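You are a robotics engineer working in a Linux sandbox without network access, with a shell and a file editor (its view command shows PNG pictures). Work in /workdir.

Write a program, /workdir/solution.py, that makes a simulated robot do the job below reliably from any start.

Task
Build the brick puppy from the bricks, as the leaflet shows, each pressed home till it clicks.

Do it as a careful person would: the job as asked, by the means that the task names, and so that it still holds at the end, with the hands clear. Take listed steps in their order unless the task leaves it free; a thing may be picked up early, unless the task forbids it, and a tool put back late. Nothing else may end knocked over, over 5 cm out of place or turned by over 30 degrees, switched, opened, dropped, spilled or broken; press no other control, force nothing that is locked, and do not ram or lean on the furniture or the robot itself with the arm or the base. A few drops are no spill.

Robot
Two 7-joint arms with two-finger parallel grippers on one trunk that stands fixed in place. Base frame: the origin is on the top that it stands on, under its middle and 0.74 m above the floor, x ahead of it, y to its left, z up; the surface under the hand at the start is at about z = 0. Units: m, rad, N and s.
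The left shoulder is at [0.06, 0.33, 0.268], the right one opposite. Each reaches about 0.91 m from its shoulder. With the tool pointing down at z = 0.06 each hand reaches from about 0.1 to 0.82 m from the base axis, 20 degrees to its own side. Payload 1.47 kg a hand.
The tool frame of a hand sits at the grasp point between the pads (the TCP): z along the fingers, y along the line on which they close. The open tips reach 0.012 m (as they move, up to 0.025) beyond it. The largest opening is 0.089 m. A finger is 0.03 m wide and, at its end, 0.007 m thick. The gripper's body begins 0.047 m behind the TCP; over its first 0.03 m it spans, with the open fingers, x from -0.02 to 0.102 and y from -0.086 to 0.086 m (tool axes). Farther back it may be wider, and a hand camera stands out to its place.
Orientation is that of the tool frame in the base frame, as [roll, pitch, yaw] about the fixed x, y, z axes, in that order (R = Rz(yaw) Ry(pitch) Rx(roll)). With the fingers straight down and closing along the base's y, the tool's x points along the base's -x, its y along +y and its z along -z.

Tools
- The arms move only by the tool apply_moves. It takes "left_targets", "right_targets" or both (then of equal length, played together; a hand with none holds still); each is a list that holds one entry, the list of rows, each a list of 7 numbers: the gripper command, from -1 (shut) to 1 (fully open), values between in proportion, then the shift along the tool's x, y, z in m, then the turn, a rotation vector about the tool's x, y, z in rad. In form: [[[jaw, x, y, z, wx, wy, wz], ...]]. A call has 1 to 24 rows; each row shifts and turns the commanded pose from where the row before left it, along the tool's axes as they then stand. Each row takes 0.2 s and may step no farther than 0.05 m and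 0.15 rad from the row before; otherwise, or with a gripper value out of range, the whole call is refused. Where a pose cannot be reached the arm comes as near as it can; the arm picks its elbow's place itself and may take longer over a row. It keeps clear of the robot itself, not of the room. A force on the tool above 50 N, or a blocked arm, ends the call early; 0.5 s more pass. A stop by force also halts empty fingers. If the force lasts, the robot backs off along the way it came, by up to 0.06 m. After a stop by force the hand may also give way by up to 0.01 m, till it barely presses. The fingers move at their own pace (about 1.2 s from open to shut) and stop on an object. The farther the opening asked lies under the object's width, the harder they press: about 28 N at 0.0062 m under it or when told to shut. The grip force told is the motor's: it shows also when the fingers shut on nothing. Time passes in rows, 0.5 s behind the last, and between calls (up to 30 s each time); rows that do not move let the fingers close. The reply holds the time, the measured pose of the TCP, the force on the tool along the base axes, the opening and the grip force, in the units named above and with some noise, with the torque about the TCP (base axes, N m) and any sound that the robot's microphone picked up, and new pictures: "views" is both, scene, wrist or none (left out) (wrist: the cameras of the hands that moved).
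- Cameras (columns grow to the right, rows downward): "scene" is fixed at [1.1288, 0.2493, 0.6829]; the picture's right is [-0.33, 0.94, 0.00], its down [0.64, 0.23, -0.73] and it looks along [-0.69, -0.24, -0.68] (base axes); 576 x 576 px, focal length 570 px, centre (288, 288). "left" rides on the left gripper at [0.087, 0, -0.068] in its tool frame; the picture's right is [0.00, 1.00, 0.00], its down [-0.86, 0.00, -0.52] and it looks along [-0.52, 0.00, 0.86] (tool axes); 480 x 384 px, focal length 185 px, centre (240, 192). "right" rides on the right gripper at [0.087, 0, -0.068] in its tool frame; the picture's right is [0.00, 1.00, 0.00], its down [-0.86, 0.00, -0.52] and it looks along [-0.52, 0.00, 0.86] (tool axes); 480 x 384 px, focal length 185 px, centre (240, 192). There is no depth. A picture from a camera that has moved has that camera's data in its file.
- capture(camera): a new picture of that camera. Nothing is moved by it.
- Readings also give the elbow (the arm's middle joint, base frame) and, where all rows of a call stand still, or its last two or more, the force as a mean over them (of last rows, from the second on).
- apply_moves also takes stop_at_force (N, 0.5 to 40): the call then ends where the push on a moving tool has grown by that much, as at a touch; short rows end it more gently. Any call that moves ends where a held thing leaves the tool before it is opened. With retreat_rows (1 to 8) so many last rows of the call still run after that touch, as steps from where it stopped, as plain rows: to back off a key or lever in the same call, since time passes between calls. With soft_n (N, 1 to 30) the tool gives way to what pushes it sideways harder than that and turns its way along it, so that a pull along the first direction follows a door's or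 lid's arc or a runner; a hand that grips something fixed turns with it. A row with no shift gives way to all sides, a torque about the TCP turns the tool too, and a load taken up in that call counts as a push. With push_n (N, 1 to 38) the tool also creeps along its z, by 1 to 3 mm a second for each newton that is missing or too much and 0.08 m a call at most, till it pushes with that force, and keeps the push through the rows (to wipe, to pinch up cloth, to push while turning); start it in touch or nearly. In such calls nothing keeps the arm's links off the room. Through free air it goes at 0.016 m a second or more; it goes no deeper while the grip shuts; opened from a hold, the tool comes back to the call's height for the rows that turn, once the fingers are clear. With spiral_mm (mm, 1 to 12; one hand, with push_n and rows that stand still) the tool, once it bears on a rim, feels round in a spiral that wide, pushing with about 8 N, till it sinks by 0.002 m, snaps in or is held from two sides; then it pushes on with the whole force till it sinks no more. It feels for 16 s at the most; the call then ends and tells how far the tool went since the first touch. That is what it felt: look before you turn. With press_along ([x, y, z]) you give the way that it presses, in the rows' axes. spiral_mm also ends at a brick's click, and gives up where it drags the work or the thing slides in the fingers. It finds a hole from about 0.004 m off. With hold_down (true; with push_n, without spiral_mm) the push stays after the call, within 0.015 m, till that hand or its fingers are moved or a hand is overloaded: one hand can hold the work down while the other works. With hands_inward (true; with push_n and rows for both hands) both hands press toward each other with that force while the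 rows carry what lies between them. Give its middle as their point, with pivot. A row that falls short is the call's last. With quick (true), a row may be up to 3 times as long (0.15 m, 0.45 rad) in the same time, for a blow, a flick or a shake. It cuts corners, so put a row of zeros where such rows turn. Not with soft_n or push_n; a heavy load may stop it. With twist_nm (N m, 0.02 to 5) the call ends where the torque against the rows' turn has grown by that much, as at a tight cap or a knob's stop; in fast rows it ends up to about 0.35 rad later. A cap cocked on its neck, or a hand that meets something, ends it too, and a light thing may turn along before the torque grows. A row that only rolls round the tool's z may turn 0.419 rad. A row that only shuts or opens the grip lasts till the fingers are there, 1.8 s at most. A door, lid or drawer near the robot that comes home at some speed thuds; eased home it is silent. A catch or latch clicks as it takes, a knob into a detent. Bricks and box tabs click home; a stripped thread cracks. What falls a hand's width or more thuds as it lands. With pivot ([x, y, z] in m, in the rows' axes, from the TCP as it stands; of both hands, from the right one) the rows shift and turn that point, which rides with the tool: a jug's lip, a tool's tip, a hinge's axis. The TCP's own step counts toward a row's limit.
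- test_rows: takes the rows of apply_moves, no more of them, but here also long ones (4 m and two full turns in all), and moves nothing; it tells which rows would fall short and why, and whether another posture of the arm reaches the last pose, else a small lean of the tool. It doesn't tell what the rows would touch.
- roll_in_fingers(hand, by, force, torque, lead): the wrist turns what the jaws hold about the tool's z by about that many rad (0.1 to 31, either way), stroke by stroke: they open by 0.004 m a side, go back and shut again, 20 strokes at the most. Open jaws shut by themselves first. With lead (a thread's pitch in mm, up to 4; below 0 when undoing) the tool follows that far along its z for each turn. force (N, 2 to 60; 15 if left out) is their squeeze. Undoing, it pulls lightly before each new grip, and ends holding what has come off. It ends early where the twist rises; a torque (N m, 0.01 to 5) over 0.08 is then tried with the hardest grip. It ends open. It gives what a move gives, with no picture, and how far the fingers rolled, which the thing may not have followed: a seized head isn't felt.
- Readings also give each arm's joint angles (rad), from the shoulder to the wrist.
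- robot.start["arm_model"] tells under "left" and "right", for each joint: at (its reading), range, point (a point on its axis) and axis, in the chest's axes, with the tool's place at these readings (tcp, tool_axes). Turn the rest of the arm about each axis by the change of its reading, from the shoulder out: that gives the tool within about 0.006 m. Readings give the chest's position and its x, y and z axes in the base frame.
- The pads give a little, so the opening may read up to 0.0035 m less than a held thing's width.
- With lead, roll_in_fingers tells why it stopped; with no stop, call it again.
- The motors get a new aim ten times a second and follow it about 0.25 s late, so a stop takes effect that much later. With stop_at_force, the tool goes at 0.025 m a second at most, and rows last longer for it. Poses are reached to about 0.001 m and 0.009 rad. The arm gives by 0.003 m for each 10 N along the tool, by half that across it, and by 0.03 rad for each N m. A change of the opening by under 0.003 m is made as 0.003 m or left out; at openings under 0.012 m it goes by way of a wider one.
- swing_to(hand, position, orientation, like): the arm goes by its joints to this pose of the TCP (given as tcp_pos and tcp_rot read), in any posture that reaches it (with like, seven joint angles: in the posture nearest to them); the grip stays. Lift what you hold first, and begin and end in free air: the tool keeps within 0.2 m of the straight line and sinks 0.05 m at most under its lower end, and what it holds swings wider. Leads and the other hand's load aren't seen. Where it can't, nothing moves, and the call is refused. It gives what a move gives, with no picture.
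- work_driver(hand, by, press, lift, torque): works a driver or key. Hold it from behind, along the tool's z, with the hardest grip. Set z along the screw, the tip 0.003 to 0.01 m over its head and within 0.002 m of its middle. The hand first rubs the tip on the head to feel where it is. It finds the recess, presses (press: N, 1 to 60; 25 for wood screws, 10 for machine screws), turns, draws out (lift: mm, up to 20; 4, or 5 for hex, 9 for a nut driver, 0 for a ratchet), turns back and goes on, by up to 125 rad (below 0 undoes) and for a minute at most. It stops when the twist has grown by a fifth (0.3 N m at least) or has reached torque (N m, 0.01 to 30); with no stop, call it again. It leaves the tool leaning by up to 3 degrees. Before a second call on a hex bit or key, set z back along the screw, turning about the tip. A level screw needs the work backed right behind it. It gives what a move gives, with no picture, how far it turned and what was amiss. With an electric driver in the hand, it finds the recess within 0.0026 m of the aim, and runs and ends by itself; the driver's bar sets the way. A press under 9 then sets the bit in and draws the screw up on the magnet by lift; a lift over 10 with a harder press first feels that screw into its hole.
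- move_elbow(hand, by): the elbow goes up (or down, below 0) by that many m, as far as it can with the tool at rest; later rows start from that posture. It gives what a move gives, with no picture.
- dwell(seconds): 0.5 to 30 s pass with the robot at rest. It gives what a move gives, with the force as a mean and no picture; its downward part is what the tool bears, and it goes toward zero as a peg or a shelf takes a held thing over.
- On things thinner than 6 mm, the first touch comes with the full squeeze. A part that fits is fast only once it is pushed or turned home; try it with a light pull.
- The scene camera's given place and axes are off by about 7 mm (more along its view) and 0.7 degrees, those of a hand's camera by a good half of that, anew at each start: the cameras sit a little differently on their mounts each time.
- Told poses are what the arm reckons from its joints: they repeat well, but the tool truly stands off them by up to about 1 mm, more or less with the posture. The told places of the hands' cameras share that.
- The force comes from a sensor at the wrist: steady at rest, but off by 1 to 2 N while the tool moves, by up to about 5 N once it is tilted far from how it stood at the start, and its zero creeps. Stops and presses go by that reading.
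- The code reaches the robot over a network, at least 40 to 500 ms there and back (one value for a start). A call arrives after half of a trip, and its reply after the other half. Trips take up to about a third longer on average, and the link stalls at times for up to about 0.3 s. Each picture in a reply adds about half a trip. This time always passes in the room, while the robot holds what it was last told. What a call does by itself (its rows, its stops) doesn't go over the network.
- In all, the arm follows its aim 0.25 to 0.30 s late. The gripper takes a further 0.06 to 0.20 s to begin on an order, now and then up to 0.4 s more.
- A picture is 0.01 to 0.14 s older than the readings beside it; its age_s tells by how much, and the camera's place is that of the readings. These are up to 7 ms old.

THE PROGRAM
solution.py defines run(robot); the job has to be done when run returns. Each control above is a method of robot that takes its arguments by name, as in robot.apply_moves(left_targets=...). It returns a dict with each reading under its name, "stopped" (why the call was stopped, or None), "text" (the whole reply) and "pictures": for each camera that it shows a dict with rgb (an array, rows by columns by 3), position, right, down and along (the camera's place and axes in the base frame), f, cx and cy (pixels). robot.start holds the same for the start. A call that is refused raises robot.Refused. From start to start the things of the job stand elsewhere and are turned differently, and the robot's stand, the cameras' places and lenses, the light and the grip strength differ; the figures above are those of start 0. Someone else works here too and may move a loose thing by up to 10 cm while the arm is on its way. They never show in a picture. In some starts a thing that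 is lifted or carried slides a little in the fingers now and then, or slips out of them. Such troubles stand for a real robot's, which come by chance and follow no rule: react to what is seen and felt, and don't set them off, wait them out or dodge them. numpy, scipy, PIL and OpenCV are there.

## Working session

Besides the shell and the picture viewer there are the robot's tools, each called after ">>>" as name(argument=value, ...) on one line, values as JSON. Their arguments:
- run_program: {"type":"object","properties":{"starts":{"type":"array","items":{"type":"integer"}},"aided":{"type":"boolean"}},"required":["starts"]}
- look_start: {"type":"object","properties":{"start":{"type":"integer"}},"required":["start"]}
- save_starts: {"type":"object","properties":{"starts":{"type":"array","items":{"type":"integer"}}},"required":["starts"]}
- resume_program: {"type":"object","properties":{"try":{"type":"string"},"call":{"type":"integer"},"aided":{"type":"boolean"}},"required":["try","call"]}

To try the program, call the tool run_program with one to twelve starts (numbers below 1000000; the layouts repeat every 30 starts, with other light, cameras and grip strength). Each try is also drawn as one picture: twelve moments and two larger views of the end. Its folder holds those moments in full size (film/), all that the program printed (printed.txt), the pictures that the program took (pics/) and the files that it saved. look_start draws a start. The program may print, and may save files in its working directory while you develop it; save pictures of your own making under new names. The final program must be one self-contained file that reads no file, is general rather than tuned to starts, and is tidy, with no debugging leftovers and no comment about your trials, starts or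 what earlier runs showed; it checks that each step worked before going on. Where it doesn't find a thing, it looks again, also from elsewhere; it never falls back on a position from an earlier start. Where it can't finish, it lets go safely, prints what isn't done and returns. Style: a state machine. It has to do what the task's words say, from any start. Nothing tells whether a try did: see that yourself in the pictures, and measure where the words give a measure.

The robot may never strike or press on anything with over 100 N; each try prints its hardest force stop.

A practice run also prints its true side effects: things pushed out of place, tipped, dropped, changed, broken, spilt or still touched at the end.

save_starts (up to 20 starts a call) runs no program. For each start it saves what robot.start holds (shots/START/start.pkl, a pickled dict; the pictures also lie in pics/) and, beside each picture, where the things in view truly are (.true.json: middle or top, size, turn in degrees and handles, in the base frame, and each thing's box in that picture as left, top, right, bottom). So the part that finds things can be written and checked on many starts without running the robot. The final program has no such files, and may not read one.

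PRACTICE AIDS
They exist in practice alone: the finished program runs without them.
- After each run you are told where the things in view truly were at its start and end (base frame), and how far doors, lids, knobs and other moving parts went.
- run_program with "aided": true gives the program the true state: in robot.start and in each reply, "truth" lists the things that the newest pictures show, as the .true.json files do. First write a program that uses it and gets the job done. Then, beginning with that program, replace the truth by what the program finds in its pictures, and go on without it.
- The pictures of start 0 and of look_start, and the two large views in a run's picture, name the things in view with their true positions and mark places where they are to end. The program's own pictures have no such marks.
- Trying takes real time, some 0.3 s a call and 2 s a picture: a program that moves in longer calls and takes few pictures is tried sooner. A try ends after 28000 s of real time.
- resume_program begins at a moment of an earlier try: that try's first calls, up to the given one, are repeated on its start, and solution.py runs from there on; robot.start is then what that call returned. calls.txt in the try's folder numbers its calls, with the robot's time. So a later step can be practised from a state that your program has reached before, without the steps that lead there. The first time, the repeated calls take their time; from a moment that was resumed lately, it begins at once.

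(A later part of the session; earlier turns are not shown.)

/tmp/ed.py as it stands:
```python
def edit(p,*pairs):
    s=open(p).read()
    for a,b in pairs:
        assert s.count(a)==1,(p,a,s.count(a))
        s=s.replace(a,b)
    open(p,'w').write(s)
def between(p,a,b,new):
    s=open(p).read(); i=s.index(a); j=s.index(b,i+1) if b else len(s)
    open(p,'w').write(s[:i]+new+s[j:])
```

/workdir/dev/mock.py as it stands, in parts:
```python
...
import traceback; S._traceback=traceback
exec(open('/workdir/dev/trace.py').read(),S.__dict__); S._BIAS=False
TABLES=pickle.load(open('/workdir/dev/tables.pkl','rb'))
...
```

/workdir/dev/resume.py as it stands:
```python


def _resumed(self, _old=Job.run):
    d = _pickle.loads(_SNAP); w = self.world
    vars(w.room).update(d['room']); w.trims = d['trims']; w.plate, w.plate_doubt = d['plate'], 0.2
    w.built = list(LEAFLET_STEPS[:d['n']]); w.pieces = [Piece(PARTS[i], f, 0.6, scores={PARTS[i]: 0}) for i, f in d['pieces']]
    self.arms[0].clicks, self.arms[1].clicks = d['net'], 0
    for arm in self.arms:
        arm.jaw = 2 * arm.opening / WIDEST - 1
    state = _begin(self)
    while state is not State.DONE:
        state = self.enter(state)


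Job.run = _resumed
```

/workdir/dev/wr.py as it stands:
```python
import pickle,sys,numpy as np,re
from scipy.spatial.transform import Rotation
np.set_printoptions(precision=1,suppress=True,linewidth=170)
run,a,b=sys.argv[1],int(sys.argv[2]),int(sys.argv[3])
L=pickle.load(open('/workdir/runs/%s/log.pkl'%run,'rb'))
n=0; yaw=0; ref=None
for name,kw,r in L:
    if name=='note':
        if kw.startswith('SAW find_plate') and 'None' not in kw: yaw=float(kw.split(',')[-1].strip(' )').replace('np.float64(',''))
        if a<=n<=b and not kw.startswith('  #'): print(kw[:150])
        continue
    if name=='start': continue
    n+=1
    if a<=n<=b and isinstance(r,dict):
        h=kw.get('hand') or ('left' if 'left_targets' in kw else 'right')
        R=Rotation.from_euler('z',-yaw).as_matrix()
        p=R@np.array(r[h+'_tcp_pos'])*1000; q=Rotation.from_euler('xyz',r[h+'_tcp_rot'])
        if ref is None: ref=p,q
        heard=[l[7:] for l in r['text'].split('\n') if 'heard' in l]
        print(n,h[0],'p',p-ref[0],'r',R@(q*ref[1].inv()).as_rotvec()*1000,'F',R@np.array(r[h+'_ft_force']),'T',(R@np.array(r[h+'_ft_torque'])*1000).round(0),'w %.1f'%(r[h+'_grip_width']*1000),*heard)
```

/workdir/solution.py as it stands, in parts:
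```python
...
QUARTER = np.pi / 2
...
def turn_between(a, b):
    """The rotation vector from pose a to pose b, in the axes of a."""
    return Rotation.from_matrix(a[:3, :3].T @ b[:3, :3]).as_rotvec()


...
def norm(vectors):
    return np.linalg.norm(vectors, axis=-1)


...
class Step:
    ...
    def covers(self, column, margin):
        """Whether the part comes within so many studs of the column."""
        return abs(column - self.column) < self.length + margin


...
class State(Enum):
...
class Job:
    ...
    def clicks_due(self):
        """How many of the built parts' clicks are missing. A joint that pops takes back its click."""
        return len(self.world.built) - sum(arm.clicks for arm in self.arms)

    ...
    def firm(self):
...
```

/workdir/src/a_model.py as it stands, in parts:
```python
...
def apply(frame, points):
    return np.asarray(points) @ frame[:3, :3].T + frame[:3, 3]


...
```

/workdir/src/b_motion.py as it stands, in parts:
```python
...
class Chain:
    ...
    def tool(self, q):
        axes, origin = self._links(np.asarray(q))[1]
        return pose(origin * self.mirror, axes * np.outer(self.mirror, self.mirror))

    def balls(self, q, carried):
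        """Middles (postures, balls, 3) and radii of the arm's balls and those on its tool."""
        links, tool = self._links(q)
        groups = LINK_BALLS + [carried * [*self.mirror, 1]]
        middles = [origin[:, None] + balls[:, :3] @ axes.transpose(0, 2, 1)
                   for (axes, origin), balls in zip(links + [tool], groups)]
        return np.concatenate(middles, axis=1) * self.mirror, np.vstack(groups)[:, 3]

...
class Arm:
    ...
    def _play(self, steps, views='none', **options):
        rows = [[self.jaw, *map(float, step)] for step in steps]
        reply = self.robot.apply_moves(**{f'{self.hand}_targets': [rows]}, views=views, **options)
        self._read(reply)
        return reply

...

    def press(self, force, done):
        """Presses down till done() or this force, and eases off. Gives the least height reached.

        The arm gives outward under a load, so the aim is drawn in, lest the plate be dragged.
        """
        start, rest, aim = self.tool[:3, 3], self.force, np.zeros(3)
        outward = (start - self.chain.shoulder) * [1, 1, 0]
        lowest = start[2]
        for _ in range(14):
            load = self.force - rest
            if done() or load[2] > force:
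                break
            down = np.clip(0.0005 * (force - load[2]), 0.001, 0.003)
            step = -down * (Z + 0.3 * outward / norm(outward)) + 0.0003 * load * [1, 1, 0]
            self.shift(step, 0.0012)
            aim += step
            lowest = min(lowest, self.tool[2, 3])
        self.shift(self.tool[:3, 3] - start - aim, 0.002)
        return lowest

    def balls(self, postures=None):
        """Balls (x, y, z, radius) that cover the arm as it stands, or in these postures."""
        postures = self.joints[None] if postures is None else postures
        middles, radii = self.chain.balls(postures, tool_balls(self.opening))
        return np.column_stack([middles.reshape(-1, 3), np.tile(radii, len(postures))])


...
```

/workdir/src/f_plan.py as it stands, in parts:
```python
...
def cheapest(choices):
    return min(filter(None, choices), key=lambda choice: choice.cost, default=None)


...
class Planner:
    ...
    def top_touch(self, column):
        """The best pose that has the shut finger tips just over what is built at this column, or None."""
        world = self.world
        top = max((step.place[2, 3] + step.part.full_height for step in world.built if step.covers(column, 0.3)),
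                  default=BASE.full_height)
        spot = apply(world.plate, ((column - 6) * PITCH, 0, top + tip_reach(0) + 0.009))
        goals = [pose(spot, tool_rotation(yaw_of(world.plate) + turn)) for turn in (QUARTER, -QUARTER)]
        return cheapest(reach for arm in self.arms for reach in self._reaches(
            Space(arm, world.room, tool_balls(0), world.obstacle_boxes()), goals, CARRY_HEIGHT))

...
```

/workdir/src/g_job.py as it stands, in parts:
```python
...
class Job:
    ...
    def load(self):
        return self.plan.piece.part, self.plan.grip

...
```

```bash
cd /workdir; cat > dev/wr2.py <<'E'
import pickle,sys,numpy as np,re,glob,os
from scipy.spatial.transform import Rotation
np.set_printoptions(precision=1,suppress=True,linewidth=200)
step=int(sys.argv[1])
for d in sorted(sum([glob.glob('/workdir/runs/'+a+'*') for a in sys.argv[2:]],[])):
    if not os.path.exists(d+'/log.pkl'): continue
    L=pickle.load(open(d+'/log.pkl','rb'))
    n=0; yaw=0; st=None; segs=[]; last=None
    for name,kw,r in L:
        if name=='note':
            if kw.startswith('SAW find_plate') and 'None' not in kw: yaw=float(kw.split(',')[-1].strip(' )').replace('np.float64(',''))
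            if kw.startswith('STATE'):
                w=kw.split(); st=w[1] if w[1] in('PRESS','PRESS_TOP') and int(w[2])==step else None
                if st: segs.append((st,n,[]))
            continue
        if name=='start': continue
        n+=1
        if isinstance(r,dict):
            h=kw.get('hand') or ('left' if 'left_targets' in kw else 'right')
            if st:
                R=Rotation.from_euler('z',-yaw).as_matrix()
                heard=''.join(l[7:] for l in r['text'].split('\n') if 'heard' in l).replace('click','C').replace('pop','P').replace(', ','')
                segs[-1][2].append((R@np.array(r[h+'_ft_force']),R@np.array(r[h+'_ft_torque'])*1000,r[h+'_tcp_pos'][2]*1000,heard,kw.get('stop_at_force'),h))
    for st,n0,s in segs[:3]:
        i=[k for k,x in enumerate(s) if x[4]==3]
        if not i: continue
        s=s[i[0]:]; F0,T0,z0=s[0][:3]
        print(d[-8:],st[-3:],s[0][5][0],' '.join('%.0f/%+.1f/%+.0f/%.1f%s'%(x[0][2]-F0[2],x[0][0]-F0[0],x[1][1]-T0[1],z0-x[2],x[3]) for x in s[1:9]))
E
python dev/wr2.py 11 016 017 018; echo; python dev/wr2.py 13 016 018
```

```text
_start35 ESS l 6/+0.7/+14/0.2 8/+0.5/+13/0.4 10/-0.3/+69/2.7 16/-0.4/-91/3.5C 0/+0.9/+90/3.4
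_start37 ESS r 4/-0.7/+49/0.4 8/-2.0/+84/0.4 13/-1.2/+141/0.4 16/-1.6/+115/0.3 17/-1.9/+134/0.4 18/-0.6/+137/0.5 18/+0.3/+14/0.6 -1/-0.1/-2/-1.8
_start37 ESS r 5/-2.3/+74/0.1 9/-1.2/+67/0.4 9/+0.1/+25/2.3 11/+0.8/-30/3.4C 1/-0.3/-34/3.2
_start39 ESS r 5/-0.3/+59/0.0 9/-1.0/+95/0.1P 12/-0.2/+37/0.3 17/-0.7/+93/0.3 17/+0.1/+71/0.4 19/-1.4/+94/0.4 1/-0.2/-15/0.3C
_start41 ESS l 5/+0.1/-13/0.2 7/-0.4/+18/0.5 9/+0.1/-16/2.6 13/-0.8/-45/3.0 16/-0.1/-95/3.0 18/-0.5/-116/3.1 0/-0.3/-104/3.0
_start41 TOP l 5/-0.0/-87/0.2 10/-0.8/-39/0.4C 0/-0.6/-45/0.1 0/-0.2/-45/0.1 -0/+0.2/+19/-10.8
_start43 ESS l 4/+0.3/-28/0.1 7/-0.5/-43/0.3 10/-0.1/-42/0.6 9/+0.1/-35/3.1 13/-0.5/-79/3.1 16/-0.6/-129/3.1 18/-0.5/-109/3.1 18/-0.1/-151/3.2
_start74 ESS r 6/+0.7/-51/0.1 9/+0.9/-101/0.5 11/+0.2/-138/3.1 16/+0.0/-209/3.1 18/+0.2/-242/3.1 20/+0.1/-269/3.2 0/-0.6/+28/2.9
_start74 TOP r 6/+0.7/-14/-0.2 10/+0.6/-5/0.3C 1/+0.3/+84/0.0 1/+0.3/+74/0.0 -0/+0.5/+55/-8.7
_start79 ESS l 4/-0.6/+11/0.5 9/+0.3/-17/1.3 9/-1.1/-6/3.3 14/+1.5/-133/3.8 16/+0.6/-153/3.8 17/-0.1/-170/3.8 20/+0.1/-206/4.1 0/-0.4/+53/4.0C
_start80 ESS l 3/-0.9/+33/1.0 7/+0.9/-39/1.3 10/+0.4/-20/1.5 11/-0.7/+14/4.1C 0/-0.3/+72/4.3
_start82 ESS r 3/+0.7/-22/0.4 8/-1.1/+5/0.9 10/+1.0/-55/3.6 15/-0.6/-69/4.0C 1/+0.1/-91/4.0
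start100 ESS l 4/-0.5/+23/0.1 8/+0.0/-28/0.4 9/-0.7/+22/2.9 14/+0.4/-88/3.3 17/+0.9/-131/3.3 18/+0.4/-175/3.3 1/+0.8/+72/3.3
start100 TOP l 4/-0.2/-22/0.1 9/+0.9/-87/0.3C 0/+0.4/-20/0.0 -0/+0.6/-32/0.0 -1/+0.6/-12/-8.6
start101 ESS l 5/+0.1/+73/0.1 10/-0.2/+67/0.1 14/+0.1/+74/0.1 18/-0.4/+89/0.2 19/-0.4/+37/0.3 -1/-0.4/-14/0.7 -0/-0.0/-7/-5.8 -1/-0.3/-54/-5.3
start101 ESS l 5/-0.4/-6/0.1 8/-0.3/+4/0.3 9/-0.1/-3/2.5 14/-0.6/-97/3.0C 0/-0.0/-57/2.9
start102 ESS r 4/-0.1/+22/0.1 11/-2.5/+67/0.8 11/+0.6/-30/2.2 16/-0.6/+16/3.5C -0/+0.3/+30/3.0
start103 ESS r 4/-0.7/-11/0.3 7/+0.2/-14/0.5 8/+0.7/-34/2.8 11/-0.5/+26/3.5CP 15/-1.0/+96/3.5CP 17/-2.0/+57/3.5 18/-0.6/+101/3.5 0/+0.2/-50/3.5C
start104 ESS l 4/-0.6/-6/0.1 6/+0.6/-7/0.7 10/+0.6/-28/1.1 11/-0.4/+30/3.2 15/-0.6/-52/3.2 17/+0.1/-109/3.2 18/+1.1/-121/3.3 0/+1.1/+80/3.3
start104 TOP l 3/-1.0/+19/0.1 6/-0.9/+21/0.6C 0/-1.1/-22/0.3 0/-1.0/+7/0.3 -1/-0.8/-51/-7.9
_start95 ESS l 4/-0.2/-30/0.0 9/+1.8/-40/0.8 11/-0.9/+80/3.0 15/+0.5/-100/3.1 18/+0.1/-119/3.2 1/+0.1/+90/3.2C
_start96 ESS l 4/+0.6/-28/0.2 8/+0.9/-78/0.6 10/-0.7/+21/1.6 13/+0.2/-71/3.3 16/+0.2/-136/3.4 17/+0.1/-143/3.7 17/-1.1/-129/3.8C -0/+0.2/+92/3.8
_start97 ESS l 4/+0.2/+1/0.4 8/-0.0/-11/1.2 9/-0.2/+71/3.5 12/-0.5/+116/3.8 16/-0.5/+162/4.0C 2/-0.0/-27/3.9
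_start98 ESS r 5/+1.2/-52/0.0 7/-0.0/-24/0.2 8/-0.5/+28/2.3 12/+0.0/-123/2.7 18/-0.1/-190/2.8 17/-0.9/-211/2.8 19/-0.3/-232/2.8 0/-0.1/+31/2.8
_start98 TOP r 5/+0.1/+53/0.3 9/+0.9/-96/0.4 13/-0.1/-76/0.7C 1/-0.3/+31/0.1 1/-0.3/+2/0.1 -0/-0.0/+23/-8.4
_start99 ESS r 4/+0.1/+30/0.2 7/+0.1/-13/0.5 9/-0.3/+41/3.0 13/-1.0/+65/3.5C 0/+0.3/-60/3.3

_start35 ESS l 5/+0.5/-9/0.2 8/-0.2/-32/0.4 13/+0.7/-65/1.5 18/+2.3/-91/1.5 19/+0.8/-129/1.5 -0/-0.1/+68/1.4
_start35 TOP l 4/+0.5/+5/0.7 7/-0.3/-5/1.4 11/+0.1/-4/2.0 16/+1.7/-123/2.9C 0/+0.3/+16/2.4 1/+0.2/+55/2.4 -0/+0.5/+35/-9.9
_start37 ESS r 4/+0.4/+11/0.2 8/-1.0/+43/0.5 10/-0.8/+67/1.5 15/-0.9/+124/1.7 16/+0.3/+125/1.8 19/-1.0/+166/1.8 -2/+1.0/+88/1.4
_start37 TOP r 4/+0.4/-12/0.8 8/-0.9/+33/0.9 10/-0.4/+44/2.4C 2/-0.6/-11/2.2 2/-0.4/+0/2.3 -1/+0.1/+2/-9.2
_start39 ESS r 
_start39 ESS r 
_start39 ESS r 
_start41 ESS l 3/+0.8/-47/0.4 8/-0.8/+27/1.0 10/+0.4/-33/2.2 14/+0.1/-12/2.3 17/-0.6/+13/2.3 19/-0.7/+30/2.3 0/+0.1/-79/2.2
_start41 TOP l 4/+0.5/+5/0.3 9/+0.0/+66/0.5 11/-0.2/+90/2.1C -0/+1.0/+132/1.8 0/+0.5/+106/1.5 -1/+0.4/+51/-9.3
_start43 ESS l 3/+0.5/-14/0.2 5/+0.3/+50/0.3 8/+0.1/+28/0.5 10/+0.6/+25/1.6 14/-0.4/-4/1.6 16/-0.2/-27/1.7 18/-0.2/-21/1.7 1/+0.4/-28/1.6
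_start43 TOP l 4/-0.2/-36/0.1 6/-0.7/-36/0.2 8/-0.1/+7/0.4 10/+0.0/-50/2.4C 1/-0.1/-43/2.2 1/-0.2/-57/1.5 -0/-0.0/+6/-10.7
start100 ESS l 4/-0.1/+9/0.0 7/+0.3/-13/0.3 10/-0.2/-103/1.7 15/+1.3/-206/1.7 16/-0.8/-226/1.7 17/+0.0/-217/1.8 19/+1.1/-230/1.8 0/-0.2/+15/1.6
start100 TOP l 3/+0.0/-46/0.1 8/+0.7/-78/0.3 10/-0.1/-14/1.4 14/-0.6/-92/1.5 19/+0.7/-214/1.7C 0/-0.5/-15/1.4 -0/-0.4/-22/1.4 -1/-0.3/-24/-7.8
start101 ESS l 5/-0.1/-2/0.2 10/-0.1/+17/0.5 11/+0.1/+25/1.4 16/-0.0/+46/1.4 18/-0.1/+68/1.4 19/+0.0/+48/1.5 0/+0.2/-11/1.6
start101 TOP l 5/+0.0/+1/0.5 8/+0.2/+26/0.8 10/-0.3/+35/2.2C 1/-0.1/-4/1.6 0/-0.2/-4/1.6 -0/+0.0/-11/-6.9 -0/-0.0/-2/-7.6
start102 ESS r 6/-0.5/-11/0.1 10/-1.1/+21/0.6 12/-0.7/+77/1.7 17/-1.1/+62/1.9 18/-0.2/+40/2.0 20/-0.5/+47/2.1 0/-0.1/-78/1.9
start102 TOP r 5/-0.4/-43/0.6 8/-0.5/+8/0.7 10/+0.3/-32/2.2C 0/-0.2/-52/1.9 0/-0.1/-52/1.9 -0/-0.1/-21/-6.4 -0/-0.1/-31/-6.7
start103 ESS l 3/-0.1/+6/0.0 7/-0.0/-9/0.3 9/-0.2/-25/0.4P 11/-0.8/-100/1.9 14/-0.6/-90/1.9 17/-0.4/-107/2.0 18/-0.6/-142/2.0 2/-0.3/-60/1.9
start103 TOP l 3/+0.2/+23/0.6 6/+0.4/+34/0.7 8/+0.2/+14/1.6 11/+0.2/+31/2.6C 15/+0.4/+61/2.6 18/+0.2/+17/2.7 21/+0.1/+16/2.8 23/+0.0/-9/2.8
start104 ESS r 4/-0.5/-7/0.1 9/-0.0/-44/0.6 12/-0.4/-53/1.3 18/+1.1/-129/1.4 19/+0.5/-117/1.5 -0/-0.2/-12/1.4
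start104 TOP r 4/+1.2/+0/0.5 8/+1.0/+29/0.8 11/-0.0/+10/2.4C 1/-0.1/+23/2.0 0/-0.2/+9/2.0 -1/-0.6/-68/-6.5 -1/-0.2/-33/-7.1
_start95 ESS l 5/+0.3/-40/0.1 8/-0.1/-30/0.6 14/+0.9/-59/1.1 17/+0.2/-139/1.2 19/+1.0/-168/1.3 0/+0.0/+11/1.2 -2/+0.2/+0/-4.2 -0/+0.3/+20/1.2
_start95 TOP l 3/-0.7/-40/0.3 8/+0.2/-30/0.9 10/-1.2/-50/2.6 15/+1.0/-120/2.9C 1/+0.0/-20/2.5 0/-0.1/-50/2.5 -0/-0.1/+10/-5.9 -0/-0.4/-30/-6.8
_start97 ESS l 4/+1.1/+47/0.1 7/+0.7/+9/0.5 12/-1.2/+68/1.1 16/-0.6/+129/1.2 16/-0.8/+97/1.2 19/-1.6/+92/1.2 -0/+0.1/-47/0.9 -2/+0.5/+55/-5.3
_start97 TOP l 4/+0.4/+47/0.6 7/+0.0/+52/0.7 9/+0.1/+6/3.1C 1/-0.3/+28/2.6 1/+0.4/+67/2.1 0/+0.1/+7/-6.7
_start98 ESS l 4/+0.6/-8/0.1 8/+1.1/-6/0.5 9/-0.5/-24/1.6 13/-0.7/-72/1.7 17/+0.9/-103/1.7 18/-0.3/-93/1.7 20/+0.3/-132/1.8 -0/-0.2/+140/1.6
_start98 TOP l 5/+0.6/+22/0.5 8/+0.4/-16/0.6 10/-0.1/-34/1.7 13/-1.0/-23/2.1C 1/+0.1/-11/1.7 1/+0.2/+8/1.7 0/+0.3/+5/-6.6 -0/-0.0/-9/-6.7
_start99 ESS r 4/-0.0/+40/0.1 8/-1.3/+85/0.2 13/-1.3/+120/0.3 12/-0.6/+52/3.2 15/-1.4/+42/3.4 18/-0.9/+87/3.4 20/-1.4/+123/3.4 2/-1.2/-107/3.2
_start99 TOP r 3/+0.2/+27/0.4 8/-1.5/+55/0.6 9/+0.5/+18/1.9C 1/+0.1/-11/1.5 0/-0.4/-27/1.5 -0/-0.0/+9/-7.1 -0/+0.2/+58/-7.1
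```

```bash
cd /workdir; cat > dev/tr.py <<'E'
import pickle,sys,numpy as np
run=sys.argv[1]; want=[int(a) for a in sys.argv[2:]]
L=pickle.load(open('/workdir/runs/%s/log.pkl'%run,'rb'))
n=0; out=[]
for name,kw,r in L:
    if name in('note','start'): continue
    n+=1
    if isinstance(r,dict) and r.get('truth') and r.get('pictures'): out.append((n,r['truth']))
print([n for n,_ in out][-12:])
for w in want:
    n,T=min(out,key=lambda o:abs(o[0]-w)); print('call',n)
    P=[t for t in T if 'base' in t['name']][0]; a=np.radians(P['yaw']); c=np.array(P['centre'])
    for t in sorted(T,key=lambda t:t['centre'][2]):
        d=np.array(t['centre'])-c
        if np.hypot(*d[:2])<.1: print('  %-26s %7.1f %6.1f %6.1f'%(t['name'],1000*(d[0]*np.cos(a)+d[1]*np.sin(a)),1000*(-d[0]*np.sin(a)+d[1]*np.cos(a)),1000*t['centre'][2]),t['yaw'],t.get('tilt'))
print(T[0])
E
python dev/tr.py 018_start103 644 700;  python dev/tr.py 018_start100 7000
```

```text
[599, 602, 605, 622, 626, 629, 631, 633, 639, 645, 648, 697]
call 645
  green base plate              -0.0    0.0    5.0 -129.0 0
  white two-by-two brick       -16.4   -0.4   18.0 141.0 0
  orange two-by-two brick      -64.0   -0.4   18.0 -39.0 0
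  white two-by-two brick        47.6   -0.0   18.0 51.0 0
  brown two-by-three brick      39.8    0.1   37.0 -129.0 0
  brown two-by-three brick      -8.6   -0.5   37.0 -129.0 0
  white two-by-two brick        15.6   -0.2   57.0 141.0 0
  brown two-by-two brick        47.6   -0.0   57.0 141.0 0
  brown two-by-two brick       -16.4   -0.4   57.0 141.0 0
  red two-by-two building plate   -16.4   -0.4   69.0 51.0 0
  white two-by-two sloped brick    47.6   -0.0   76.0 51.0 0
  brown two-by-four brick      -16.4   -0.4   82.0 -129.0 0
  black two-by-four brick       -0.0    0.0  101.0 -39.0 0
  beige two-by-two sloped brick   -32.0   -0.2  101.0 51.0 0
  brown two-by-two building tile    -1.4    0.1  157.0 -39.0 0
call 697
  green base plate              -0.0    0.0    5.0 -129.0 0
  white two-by-two brick       -15.6    0.2   18.0 141.0 0
  orange two-by-two brick      -63.3    0.2   18.0 -39.0 0
  white two-by-two brick        48.4    0.6   18.0 51.0 0
  brown two-by-three brick      40.6    0.7   37.0 -129.0 0
  brown two-by-three brick      -7.8    0.1   37.0 -129.0 0
  white two-by-two brick        16.4    0.4   57.0 141.0 0
  brown two-by-two brick        48.4    0.6   57.0 141.0 0
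  brown two-by-two brick       -15.6    0.2   57.0 141.0 0
  red two-by-two building plate   -15.6    0.2   69.0 51.0 0
  white two-by-two sloped brick    48.4    0.6   76.0 51.0 0
  brown two-by-four brick      -15.6    0.2   82.0 -129.0 0
  black two-by-four brick       -0.0    0.0  101.0 -39.0 0
  beige two-by-two sloped brick   -31.2    0.4  102.0 51.0 0
  brown two-by-two building tile    -0.0    0.0  112.0 -39.0 0
{'name': 'green base plate', 'centre': [0.538, -0.131, 0.005], 'size': [0.192, 0.096, 0.011], 'yaw': -129.0, 'tilt': 0, 'foot_top_z': [0.0, 0.011]}
[705, 710, 714, 718, 733, 736, 741, 745, 751, 756, 759, 785]
call 785
  green base plate               0.0   -0.0    5.0 139.0 0
  white two-by-two brick        15.6    0.3   18.0 140.0 0
  orange two-by-two brick       63.9    1.2   18.0 -131.0 0
  white two-by-two brick       -47.5   -0.2   18.0 -131.0 0
  brown two-by-three brick     -39.7   -0.1   37.0 -41.0 0
  white two-by-two brick       -16.3    0.4   57.0 50.0 0
  brown two-by-two brick       -47.5   -0.2   57.0 139.0 0
  brown two-by-two brick        15.6    0.3   57.0 140.0 0
  red two-by-two building plate    15.6    0.3   69.0 50.0 0
  white two-by-two sloped brick   -47.5   -0.2   76.0 139.0 0
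  brown two-by-four brick       15.6    0.3   82.0 -40.0 0
  black two-by-four brick       -0.7    0.8  101.0 50.0 0
  beige two-by-two sloped brick    31.2    0.7  102.0 140.0 0
  brown two-by-two building tile    -0.7    0.8  112.0 -130.0 0
{'name': 'green base plate', 'centre': [0.294, -0.08, 0.005], 'size': [0.192, 0.096, 0.011], 'yaw': 139.0, 'tilt': 0, 'foot_top_z': [0.0, 0.011]}
```

```bash
cd /workdir; grep -E "^STATE (PRESS|CHECK)|heard" runs/018_start103/notes.txt | cut -c1-120 | awk '/^STATE/{s=$2" "$3; next}{print s, $0}' | cut -c1-130; python dev/wr.py 018_start103 238 252
```

```text
PRESS 0   #80 apply left 197.2  [0.5127, -0.1667, 0.0396] F [1.3, -1.5, 9.1] w 0.0317 ['heard: click']
PRESS 1   #135 apply right 315.6  [0.5541, -0.1184, 0.0399] F [-1.5, -1.0, 19.7] w 0.0317 ['heard: click']
PRESS 2   #176 apply right 368.2  [0.5852, -0.0815, 0.0391] F [1.2, 0.0, 11.8] w 0.0317 ['heard: click']
PRESS 3   #247 apply right 453.7  [0.5182, -0.16, 0.0584] F [-0.1, -0.7, 8.0] w 0.0317 ['heard: click']
CHECK 3   #249 apply right 455.9  [0.5178, -0.1603, 0.0586] F [0.5, -0.3, 0.3] w 0.0317 ['heard: pop']
PRESS 4   #274 apply right 497.4  [0.5493, -0.124, 0.0588] F [-0.6, -1.0, 17.7] w 0.0317 ['heard: click']
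PRESS 5   #327 apply right 604.8  [0.5327, -0.1424, 0.0783] F [0.9, -0.6, 11.2] w 0.0317 ['heard: click']
PRESS 5   #328 apply right 606.5  [0.5327, -0.1425, 0.0783] F [0.2, -0.4, 1.2] w 0.0317 ['heard: click']
PRESS 6   #362 apply right 651.6  [0.513, -0.1649, 0.0778] F [-0.4, -1.6, 15.4] w 0.0317 ['heard: click']
PRESS 7   #416 apply right 725.4  [0.5533, -0.1176, 0.0773] F [-0.8, -0.3, 18.7] w 0.0317 ['heard: click']
PRESS 8   #446 apply right 771.0  [0.5128, -0.1677, 0.0969] F [1.4, -0.6, 12.5] w 0.0317 ['heard: click']
PRESS 9   #476 apply right 818.6  [0.5523, -0.1187, 0.0904] F [0.8, 0.3, 12.6] w 0.0317 ['heard: click']
PRESS 10   #509 apply right 866.2  [0.5512, -0.1197, 0.1032] F [-0.7, -1.2, 17.5] w 0.0317 ['heard: click']
PRESS 11   #562 apply right 982.6  [0.5407, -0.1333, 0.1223] F [0.1, -0.9, 12.0] w 0.0317 ['heard: click, pop']
PRESS 11   #563 apply right 983.9  [0.5404, -0.1334, 0.1223] F [0.1, -1.5, 16.0] w 0.0317 ['heard: click, pop']
PRESS 11   #566 apply right 988.3  [0.5396, -0.1333, 0.1223] F [0.9, -0.7, 0.8] w 0.0317 ['heard: click']
PRESS 12   #598 apply left 1040.9  [0.5606, -0.1042, 0.1227] F [-0.4, 1.0, 1.3] w 0.0317 ['heard: click']
PRESS 13   #652 apply left 1151.0  [0.5395, -0.1305, 0.1395] F [-0.3, 1.0, 10.2] w 0.0317 ['heard: pop']
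PRESS_TOP 13   #666 apply left 1172.0  [0.5387, -0.1305, 0.1393] F [-0.2, 0.8, 12.4] w 0.0 ['heard: click']
238 r p [0. 0. 0.] r [0. 0. 0.] F [-0.1 -0.5  0.1] T [ 82. -35.  10.] w 31.7
239 r p [ 1.  -1.3  0.9] r [0. 0. 0.] F [-0.1 -0.8  0.2] T [111. -37.   0.] w 31.7
240 r p [-0.1 -0.2  0.7] r [0. 0. 0.] F [-0.3 -0.5  0.4] T [ 88. -57.  10.] w 31.7
241 r p [ 0.7 -1.1 -0.1] r [0. 0. 0.] F [-0.4 -0.5  0.3] T [ 66. -62.  10.] w 31.7
242 r p [ 0.6 -0.8  0.4] r [0. 0. 0.] F [-0.6 -0.7  0.5] T [  98. -100.    0.] w 31.7
243 r p [ 0.6 -0.9  0.4] r [0. 0. 0.] F [-0.3 -0.4  0.6] T [ 58. -69.   0.] w 31.7
SAW held [ 0.05 -0.01 -0.  ]
SAW find_plate (array([ 0.5432, -0.1298,  0.    ]), np.float64(0.8652))
STATE PRESS 3 brown 2x3 brick cpu 84 
GOAL 3 1 [ 0.5179 -0.1599  0.0589] yaw 0.8642
244 r p [ 0.6 -0.8 -5.7] r [0. 0. 0.] F [-0.5 -0.5  0. ] T [ 66. -62.  10.] w 31.7
245 r p [ 0.4 -0.8 -6.1] r [-2. -3. -0.] F [ 0.3 -1.4  3. ] T [ 69. -20.  10.] w 31.7
246 r p [ 0.5 -0.9 -6.5] r [-3. -3. -0.] F [-0.4 -0.5  7.6] T [100.   6.  10.] w 31.7
247 r p [ 0.3 -1.  -9.3] r [-3. -3. -0.] F [-0.6 -0.4  8. ] T [ 61. -40.  10.] w 31.7 click
248 r p [-0.7 -1.1 -9.1] r [-2. -3.  2.] F [ 0.1 -0.4  0.5] T [  13. -107.   20.] w 31.7
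STATE CHECK 3 brown 2x3 brick cpu 84 
249 r p [-0.1 -0.9 -9.1] r [-4.  3.  2.] F [ 0.1 -0.6  0.3] T [  43. -174.   20.] w 31.7 pop
SAW held [-0.17 -0.01 -0.  ]
SAW find_plate (array([ 0.5433, -0.1296,  0.0002]), np.float64(0.8667))
BIAS 3 right [ 0.64 -0.13 -0.41] [-0. -1.  1.]
250 r p [-1.  -1.3 -9.1] r [-2.  3.  2.] F [-0.1 -0.6 -0.1] T [ 96. -36.   0.] w 46.5
251 r p [-0.9 -1.8 46.2] r [-4.  3.  2.] F [-0.3 -0.8  0.6] T [117. -45. -10.] w 46.5
252 r p [-0.9 -1.7 45.7] r [-2.  3.  2.] F [-0.3 -0.9  0.5] T [131. -46.   0.] w 46.5
SAW find_plate (array([ 0.5434, -0.1302,  0.0001]), np.float64(0.8674))
SAW confirm True
STATE CHOOSE 4 brown 2x3 brick cpu 84 
STATE APPROACH 4 brown 2x3 brick cpu 84 
```

```bash
cd /workdir; cat > dev/wr3.py <<'E'
import pickle,sys,numpy as np,re
from scipy.spatial.transform import Rotation
np.set_printoptions(precision=1,suppress=True,linewidth=170)
run,a,b,yaw=sys.argv[1],int(sys.argv[2]),int(sys.argv[3]),float(sys.argv[4])
c=np.array([float(sys.argv[5]),float(sys.argv[6]),0])
L=pickle.load(open('/workdir/runs/%s/log.pkl'%run,'rb'))
n=0; ref=None; R=Rotation.from_euler('z',-yaw).as_matrix()
for name,kw,r in L:
    if name in('note','start'): continue
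    n+=1
    if a<=n<=b and isinstance(r,dict):
        h=kw.get('hand') or ('left' if 'left_targets' in kw else 'right')
        p=R@(np.array(r[h+'_tcp_pos'])-c)*1000; q=Rotation.from_euler('xyz',r[h+'_tcp_rot'])
        F=R@np.array(r[h+'_ft_force']); T=R@np.array(r[h+'_ft_torque'])*1000
        if kw.get('stop_at_force')==5 or ref is None: ref=F,T,q
        F=F-ref[0]; T=T-ref[1]
        heard=[l[7:] for l in r['text'].split('\n') if 'heard' in l]
        tip=p+R@q.apply([0,0,24.6]); T=T-np.cross(tip-p,F)
        at=tip[:2]+np.array([-T[1],T[0]])/F[2] if F[2]>3 else np.zeros(2)
        print(n,h[0],'tip',tip,'r',(R@(q*ref[2].inv()).as_rotvec()*1000).round(0),'F',F,'load at',at.round(0),'w %.1f'%(r[h+'_grip_width']*1000),*heard)
E
python dev/wr3.py 019_start103 3 77 0.8945 0.5380 -0.1312
```

```text
3 l tip [ 17.1  -0.  123.9] r [0. 0. 0.] F [0. 0. 0.] load at [0. 0.] w 3.6
4 l tip [ 16.9  -0.5 115.5] r [-2.  0. -0.] F [0.2 0.  0.6] load at [0. 0.] w 3.6
5 l tip [ 16.9  -0.  115.3] r [-6.  2. -0.] F [-0.2 -0.8  3.9] load at [21. -3.] w 3.6
6 l tip [ 16.8  -0.1 115.1] r [-7.  2. -0.] F [0.  1.4 7.7] load at [14.  3.] w 3.3
7 l tip [ 16.5   0.1 115. ] r [-12.   4.  -0.] F [-0.5 -1.2 10.4] load at [12.  9.] w 3.3
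8 l tip [ 16.2   0.1 114.8] r [-14.   5.  -2.] F [-1.2  0.3 12.9] load at [12.  8.] w 3.6
9 l tip [ 15.3  -0.3 114.8] r [-16.   0.  -2.] F [-1.2  0.2 16.2] load at [14.  9.] w 0.0
10 l tip [ 15.3  -0.2 114.8] r [-18.   0.  -2.] F [-1.1 -0.4 18.8] load at [14. 10.] w 0.0
11 l tip [ 15.4  -0.2 114.7] r [-21.   0.  -1.] F [-1.2 -0.6 22.2] load at [15. 12.] w 0.0
12 l tip [ 15.4  -0.1 114.7] r [-25.   0.  -2.] F [-0.2 -1.  25.4] load at [15. 12.] w 0.0
13 l tip [ 15.3  -0.2 114.6] r [-25.   0.  -2.] F [-0.1  1.1 29.5] load at [15. 12.] w 0.0
14 l tip [ 15.3  -0.1 114.6] r [-28.   0.  -2.] F [ 0.1  1.  32.9] load at [14. 13.] w 0.0
15 l tip [ 15.3  -0.  114.6] r [-30.   0.  -2.] F [-0.2  0.5 35. ] load at [15. 12.] w 0.0
16 l tip [ 15.3  -0.2 114.6] r [-30.   0.  -2.] F [ 0.1  0.7 36.2] load at [14. 14.] w 0.0
17 l tip [ 15.1   0.2 114.4] r [-32.   0.  -2.] F [-0.3 -0.8 36.8] load at [15. 14.] w 0.0
18 l tip [ 17.4  -0.3 115.5] r [-5. -2.  0.] F [0.9 0.2 2.5] load at [0. 0.] w 3.6
19 l tip [ 16.9   0.2 159.8] r [-4. -2. -2.] F [ 0.3 -0.1 -0.4] load at [0. 0.] w 4.0
20 l tip [-46.6   0.1 141.6] r [-4. -3. -2.] F [0.3 0.1 0.1] load at [0. 0.] w 4.0
21 l tip [-46.9  -0.4  96.4] r [0. 0. 0.] F [0. 0. 0.] load at [0. 0.] w 4.0
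22 l tip [-47.1  -0.3  87.9] r [ 1. -0. -0.] F [-0.2  0.4  0.6] load at [0. 0.] w 4.0
23 l tip [-47.2  -0.5  87.9] r [-4.  2. -0.] F [-0.1 -0.5  3.7] load at [-47.  16.] w 4.0
24 l tip [-47.2  -0.5  87.7] r [-7.  4. -0.] F [-1.1 -0.1  7. ] load at [-48.   6.] w 4.0
25 l tip [-47.3  -0.5  87.7] r [-9.  6. -0.] F [-0.9 -0.2 10. ] load at [-51.   5.] w 4.0
26 l tip [-47.8  -0.5  87.5] r [-11.   5.  -2.] F [-0.8  2.2 13.8] load at [-52.   3.] w 3.6
27 l tip [-48.3  -0.4  87.4] r [-18.   7.  -0.] F [-1.1 -0.2 16.7] load at [-55.   6.] w 4.0
28 l tip [-49.6  -0.2  86.9] r [-21.   9.  -2.] F [-2.1 -1.2 18.1] load at [-56.   6.] w 4.3
29 l tip [-52.4  -0.5  86.3] r [-21.  13.  -3.] F [-4.8 -0.  20.7] load at [-51.   7.] w 5.3
30 l tip [-52.7  -0.5  86. ] r [-25.  11.  -4.] F [-3.4  0.1 23.7] load at [-54.   7.] w 5.9
31 l tip [-53.2  -0.5  85.6] r [-29.  11.  -3.] F [-2.6  0.2 27. ] load at [-53.   7.] w 6.9
32 l tip [-53.6  -0.5  85.3] r [-32.  11.  -3.] F [-2.3  0.7 30.7] load at [-53.   6.] w 7.6
33 l tip [-53.8  -0.5  84.8] r [-35.   9.  -4.] F [-1.4  0.  32.5] load at [-53.   6.] w 8.3
34 l tip [-54.   -0.4  84.6] r [-37.   9.  -4.] F [-1.4 -0.5 34.8] load at [-53.   7.] w 8.9
35 l tip [-54.2  -0.5  84.4] r [-39.   9.  -4.] F [-1.3  0.2 35.6] load at [-53.   7.] w 9.2
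36 l tip [-54.3  -0.6  84.3] r [-39.   9.  -4.] F [-1.1  0.9 37.3] load at [-53.   7.] w 9.6
37 l tip [-51.9  -0.5  86.6] r [-2.  1. -0.] F [1.1 0.  4.2] load at [-50.  12.] w 4.3
38 l tip [-52.9   0.3 128.3] r [-1.  1. -0.] F [-0.1  0.4  0. ] load at [0. 0.] w 4.0
39 l tip [ 32.7  -0.  167.4] r [3. 2. 3.] F [-0.1  0.3 -0.2] load at [0. 0.] w 4.0
40 l tip [ 33.1  -0.2 121.3] r [0. 0. 0.] F [0. 0. 0.] load at [0. 0.] w 4.0
41 l tip [ 32.9  -0.4 113.5] r [0. 0. 0.] F [-0.2 -0.3  0.7] load at [0. 0.] w 4.0
42 l tip [ 32.8  -0.  113.4] r [-6.  2. -0.] F [-0.4 -1.3  4.1] load at [37. 25.] w 4.0
43 l tip [ 32.8  -0.1 113.3] r [-6.  2. -1.] F [-0.3  0.9  8.1] load at [32. 17.] w 3.6
44 l tip [ 32.8  -0.  113.2] r [-12.   4.   1.] F [-0.3 -1.2 10.2] load at [30. 14.] w 3.6
45 l tip [ 32.   -0.2 113.3] r [-14.   4.  -1.] F [-0.7  0.7 13.9] load at [27. 11.] w 3.6
46 l tip [ 31.8  -0.1 113.2] r [-16.   6.  -1.] F [-1.3 -0.3 15.5] load at [29. 14.] w 4.0
47 l tip [ 30.2   0.  112.6] r [-21.   7.  -2.] F [-2.5 -0.9 18.6] load at [27. 13.] w 4.3
48 l tip [ 29.   -0.2 111.7] r [-25.   7.  -3.] F [-3.2 -1.3 20.3] load at [28.  9.] w 5.6 pop
49 l tip [ 28.9  -0.1 111.4] r [-26.   6.  -3.] F [-2.8 -1.  23.9] load at [31. 10.] w 5.9
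50 l tip [ 28.7  -0.1 110.9] r [-30.   6.  -2.] F [-1.5 -1.  27.4] load at [29. 10.] w 6.9 pop
51 l tip [ 28.6  -0.1 110.7] r [-34.   4.  -1.] F [-1.7 -1.6 30. ] load at [30. 10.] w 7.6
52 l tip [ 28.3  -0.2 110.4] r [-35.   6.  -1.] F [-1.6  0.2 33.5] load at [29. 10.] w 8.3 click
53 l tip [ 28.2  -0.1 110.2] r [-37.   4.  -2.] F [-1.5 -0.7 34.5] load at [28. 10.] w 8.9
54 l tip [ 27.9  -0.1 110. ] r [-39.   4.  -1.] F [-0.8 -0.1 35.6] load at [28.  8.] w 9.2
55 l tip [ 27.6  -0.2 109.8] r [-39.   4.  -1.] F [-0.7  0.6 36.9] load at [28.  8.] w 9.6
56 l tip [ 30.   -0.4 112.3] r [-2.  0.  0.] F [0.2 0.8 4.2] load at [44. 34.] w 4.0 pop
57 l tip [ 29.1  -0.3 154.7] r [-0.  0.  0.] F [-0.2 -0.4 -0.4] load at [0. 0.] w 4.0
58 l tip [  1.1   0.1 168.6] r [-0.  0.  0.] F [-0.2 -0.8  0. ] load at [0. 0.] w 4.0
59 l tip [  0.9  -0.3 124.7] r [0. 0. 0.] F [0. 0. 0.] load at [0. 0.] w 4.0
60 l tip [  0.7  -0.3 116.2] r [0. 0. 0.] F [-0.3  0.2  1.1] load at [0. 0.] w 4.0 click
61 l tip [ -0.1   0.5 115.4] r [-4.  5. -1.] F [-0.8  0.3  3.5] load at [-8. 10.] w 0.0
62 l tip [ -0.3   0.5 115.2] r [-7.  6. -1.] F [-1.1  0.3  6.7] load at [-3. 11.] w 0.0
63 l tip [ -0.7   0.5 114.9] r [-11.   8.  -1.] F [-1.1  0.3 10. ] load at [-2. 11.] w 0.0
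64 l tip [ -0.5   0.6 115. ] r [-14.   7.  -1.] F [-1.1 -0.  13.5] load at [-0. 10.] w 0.0
65 l tip [ -0.5   0.7 114.9] r [-17.   8.  -1.] F [-1.3 -0.5 16.4] load at [ 0. 11.] w 0.0
66 l tip [ -0.5   0.7 114.8] r [-17.   8.  -1.] F [-1.1  1.  18.8] load at [ 0. 10.] w 0.0
67 l tip [ -0.6   0.7 114.8] r [-21.   7.  -2.] F [-0.   0.5 21.9] load at [-1. 12.] w 0.0
68 l tip [ -0.5   0.7 114.7] r [-25.   7.  -1.] F [-1.   0.3 24.8] load at [-0. 13.] w 0.0
69 l tip [ -0.7   0.8 114.7] r [-26.   9.  -1.] F [-1.   0.2 28.3] load at [-1. 13.] w 0.0
70 l tip [ -0.8   0.9 114.6] r [-30.   9.  -1.] F [-0.7  0.2 31.7] load at [-2. 14.] w 0.0
71 l tip [ -0.8   0.9 114.6] r [-32.   7.  -1.] F [-0.3 -0.3 35. ] load at [ 0. 14.] w 0.0
72 l tip [ -0.9   0.9 114.6] r [-32.   9.  -1.] F [-0.8  0.7 36.2] load at [-1. 13.] w 0.0
73 l tip [ -0.9   1.  114.6] r [-35.   9.  -2.] F [-0.2 -0.8 37. ] load at [-1. 14.] w 0.0
74 l tip [ -1.7   1.1 114.8] r [-35.   9.  -2.] F [-0.7 -0.6 38.5] load at [-1. 15.] w 0.0
75 l tip [ -1.6   1.7 115.3] r [-4.  4. -2.] F [-0.2 -0.1  1.4] load at [0. 0.] w 0.0 pop, click
76 l tip [ -1.4   1.6 146.1] r [-4.  4. -2.] F [-0.2 -0.   0.4] load at [0. 0.] w 4.0
77 l tip [ -1.3   1.6 159.5] r [-0.  4. -1.] F [-0.1  0.1 -0.3] load at [0. 0.] w 4.0
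```

```bash
cd /workdir; cp -r src /tmp/src_bak3; cat > /tmp/e1.py <<'E'
import sys; sys.path.insert(0,'/workdir/dev')
from ed import *
between('/workdir/src/b_motion.py','    def press(self, force, done):','    def balls(self, postures=None):','''    def nudge(self, step, stride):
        """Adds a small shift and turn, in the tool's axes, to the arm's aim."""
        count = int(np.clip(np.ceil(norm(step[:3]) / stride), 1, 24))
        self._play([step / count] * count)

    def press(self, force, done):
        """Presses down till done() or this force, and eases off. Gives the least height reached.

        The arm gives outward and tips under a load. Its aim makes up for both, lest the plate be
        dragged or a joint be prised open.
        """
        start, rest, aim = self.tool, self.force, np.zeros(6)
        to_tool, lowest = start[:3, :3].T, start[2, 3]
        outward = (start[:3, 3] - self.chain.shoulder) * [1, 1, 0]
        for _ in range(14):
            load = self.force - rest
            if done() or load[2] > force:
                break
            down = np.clip(0.0005 * (force - load[2]), 0.001, 0.003)
            shift = -down * (Z + 0.3 * outward / norm(outward)) + 0.0003 * load * [1, 1, 0]
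            step = np.r_[to_tool @ shift, turn_between(self.tool, start)]
            self.nudge(step, 0.0012)
            aim += step
            lowest = min(lowest, self.tool[2, 3])
        self.nudge(np.r_[to_tool @ (self.tool - start)[:3, 3], 0, 0, 0] - aim, 0.002)
        return lowest

''')
edit('/workdir/src/f_plan.py',("if step.covers(column, 0.3)),","if step.covers(column, 1)),"),
 ("for turn in (QUARTER, -QUARTER)]\n        return cheapest(reach for arm","for turn in (0, np.pi)]\n        return cheapest(reach for arm"))
E
cat dev/ed.py; python /tmp/e1.py; sed -n '/def press/,/def balls/p' src/b_motion.py | tail -8
cat > dev/begin.py <<'E'


def _begin(self):
    global LEG_COLUMNS
    for c in (7, 3, 8.2, 7, 6.5):
        LEG_COLUMNS = (c,)
        self.firm(); print(c, 'due', self.clicks_due(), self.arm.hand, self.arm.tool[:3, 3])
    return State.FINISH
E
cat src/*.py dev/trace.py dev/snap_data.py dev/resume.py dev/begin.py dev/wrap.py > solution.py; python -m py_compile solution.py
```

```text
def edit(p,*pairs):
    s=open(p).read()
    for a,b in pairs:
        assert s.count(a)==1,(p,a,s.count(a))
        s=s.replace(a,b)
    open(p,'w').write(s)
def between(p,a,b,new):
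    s=open(p).read(); i=s.index(a); j=s.index(b,i+1) if b else len(s)
    open(p,'w').write(s[:i]+new+s[j:])
            step = np.r_[to_tool @ shift, turn_between(self.tool, start)]
            self.nudge(step, 0.0012)
            aim += step
            lowest = min(lowest, self.tool[2, 3])
        self.nudge(np.r_[to_tool @ (self.tool - start)[:3, 3], 0, 0, 0] - aim, 0.002)
        return lowest

    def balls(self, postures=None):
```

>>> resume_program(try="018_start103", call=698)

```text
start 103: the program ran to its end; ended at 1383 s after 96 calls; force stops 0; side effects: none; picture: runs/020_start103/film.png
truly, at the start (base frame, m): green base plate middle [0.544, -0.13, 0.005], turned -131.0 degrees; white two-by-two brick middle [0.864, -0.005, 0.012], turned 153.0 degrees; white two-by-two brick middle [0.14, 0.128, 0.012], turned 75.0 degrees; orange two-by-two brick middle [0.452, 0.121, 0.012], turned 53.0 degrees; brown two-by-three brick middle [0.401, 0.043, 0.012], turned 169.0 degrees; brown two-by-three brick middle [0.282, -0.142, 0.012], turned 88.0 degrees; white two-by-two brick middle [0.746, 0.175, 0.012], turned -111.0 degrees; brown two-by-two brick middle [0.375, -0.056, 0.012], turned 141.0 degrees; brown two-by-two brick middle [0.582, 0.093, 0.012], turned -1.0 degrees; white two-by-two sloped brick middle [0.216, -0.046, 0.012], turned 93.0 degrees; red two-by-two building plate middle [0.758, -0.153, 0.005], turned 151.0 degrees; brown two-by-four brick middle [0.708, -0.041, 0.012], turned 5.0 degrees; black two-by-four brick middle [0.835, 0.119, 0.012], turned 73.0 degrees; beige two-by-two sloped brick middle [0.703, 0.068, 0.012], turned -67.0 degrees; brown two-by-two building tile middle [0.795, -0.077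, 0.003], turned 54.0 degrees; leaflet middle [0.456, -0.349, 0.133], turned 179.0 degrees
truly, at the end (base frame, m): green base plate middle [0.541, -0.134, 0.005], turned -129.0 degrees; white two-by-two brick middle [0.531, -0.147, 0.057], turned 141.0 degrees; white two-by-two brick middle [0.551, -0.122, 0.018], turned 141.0 degrees; orange two-by-two brick middle [0.581, -0.084, 0.018], turned -39.0 degrees; brown two-by-three brick middle [0.516, -0.165, 0.037], turned -129.0 degrees; brown two-by-three brick middle [0.546, -0.128, 0.037], turned -129.0 degrees; white two-by-two brick middle [0.511, -0.172, 0.018], turned 51.0 degrees; brown two-by-two brick middle [0.511, -0.172, 0.057], turned 141.0 degrees; brown two-by-two brick middle [0.551, -0.122, 0.057], turned 141.0 degrees; white two-by-two sloped brick middle [0.511, -0.172, 0.076], turned 51.0 degrees; brown two-by-four brick middle [0.551, -0.121, 0.082], turned -129.0 degrees; black two-by-four brick middle [0.541, -0.134, 0.101], turned -39.0 degrees; beige two-by-two sloped brick middle [0.561, -0.109, 0.101], turned 51.0 degrees; brown two-by-two building tile middle [0.541, -0.134, 0.112], turned -39.0 degrees; leaflet middle [0.456, -0.349, 0.133], turned 179.0 degrees
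7 due 1 left [ 0.5485 -0.1176  0.1846]
3 due 1 left [ 0.5097 -0.1757  0.187 ]
8.2 due 1 left [ 0.5615 -0.1001  0.1832]
7 due 1 left [ 0.5478 -0.1178  0.1843]
6.5 due 1 left [ 0.5439 -0.124   0.1843]
presses 00000000000000
The puppy is built, but 1 of its parts were not heard to click.
real 225 s, cpu 1 s
```

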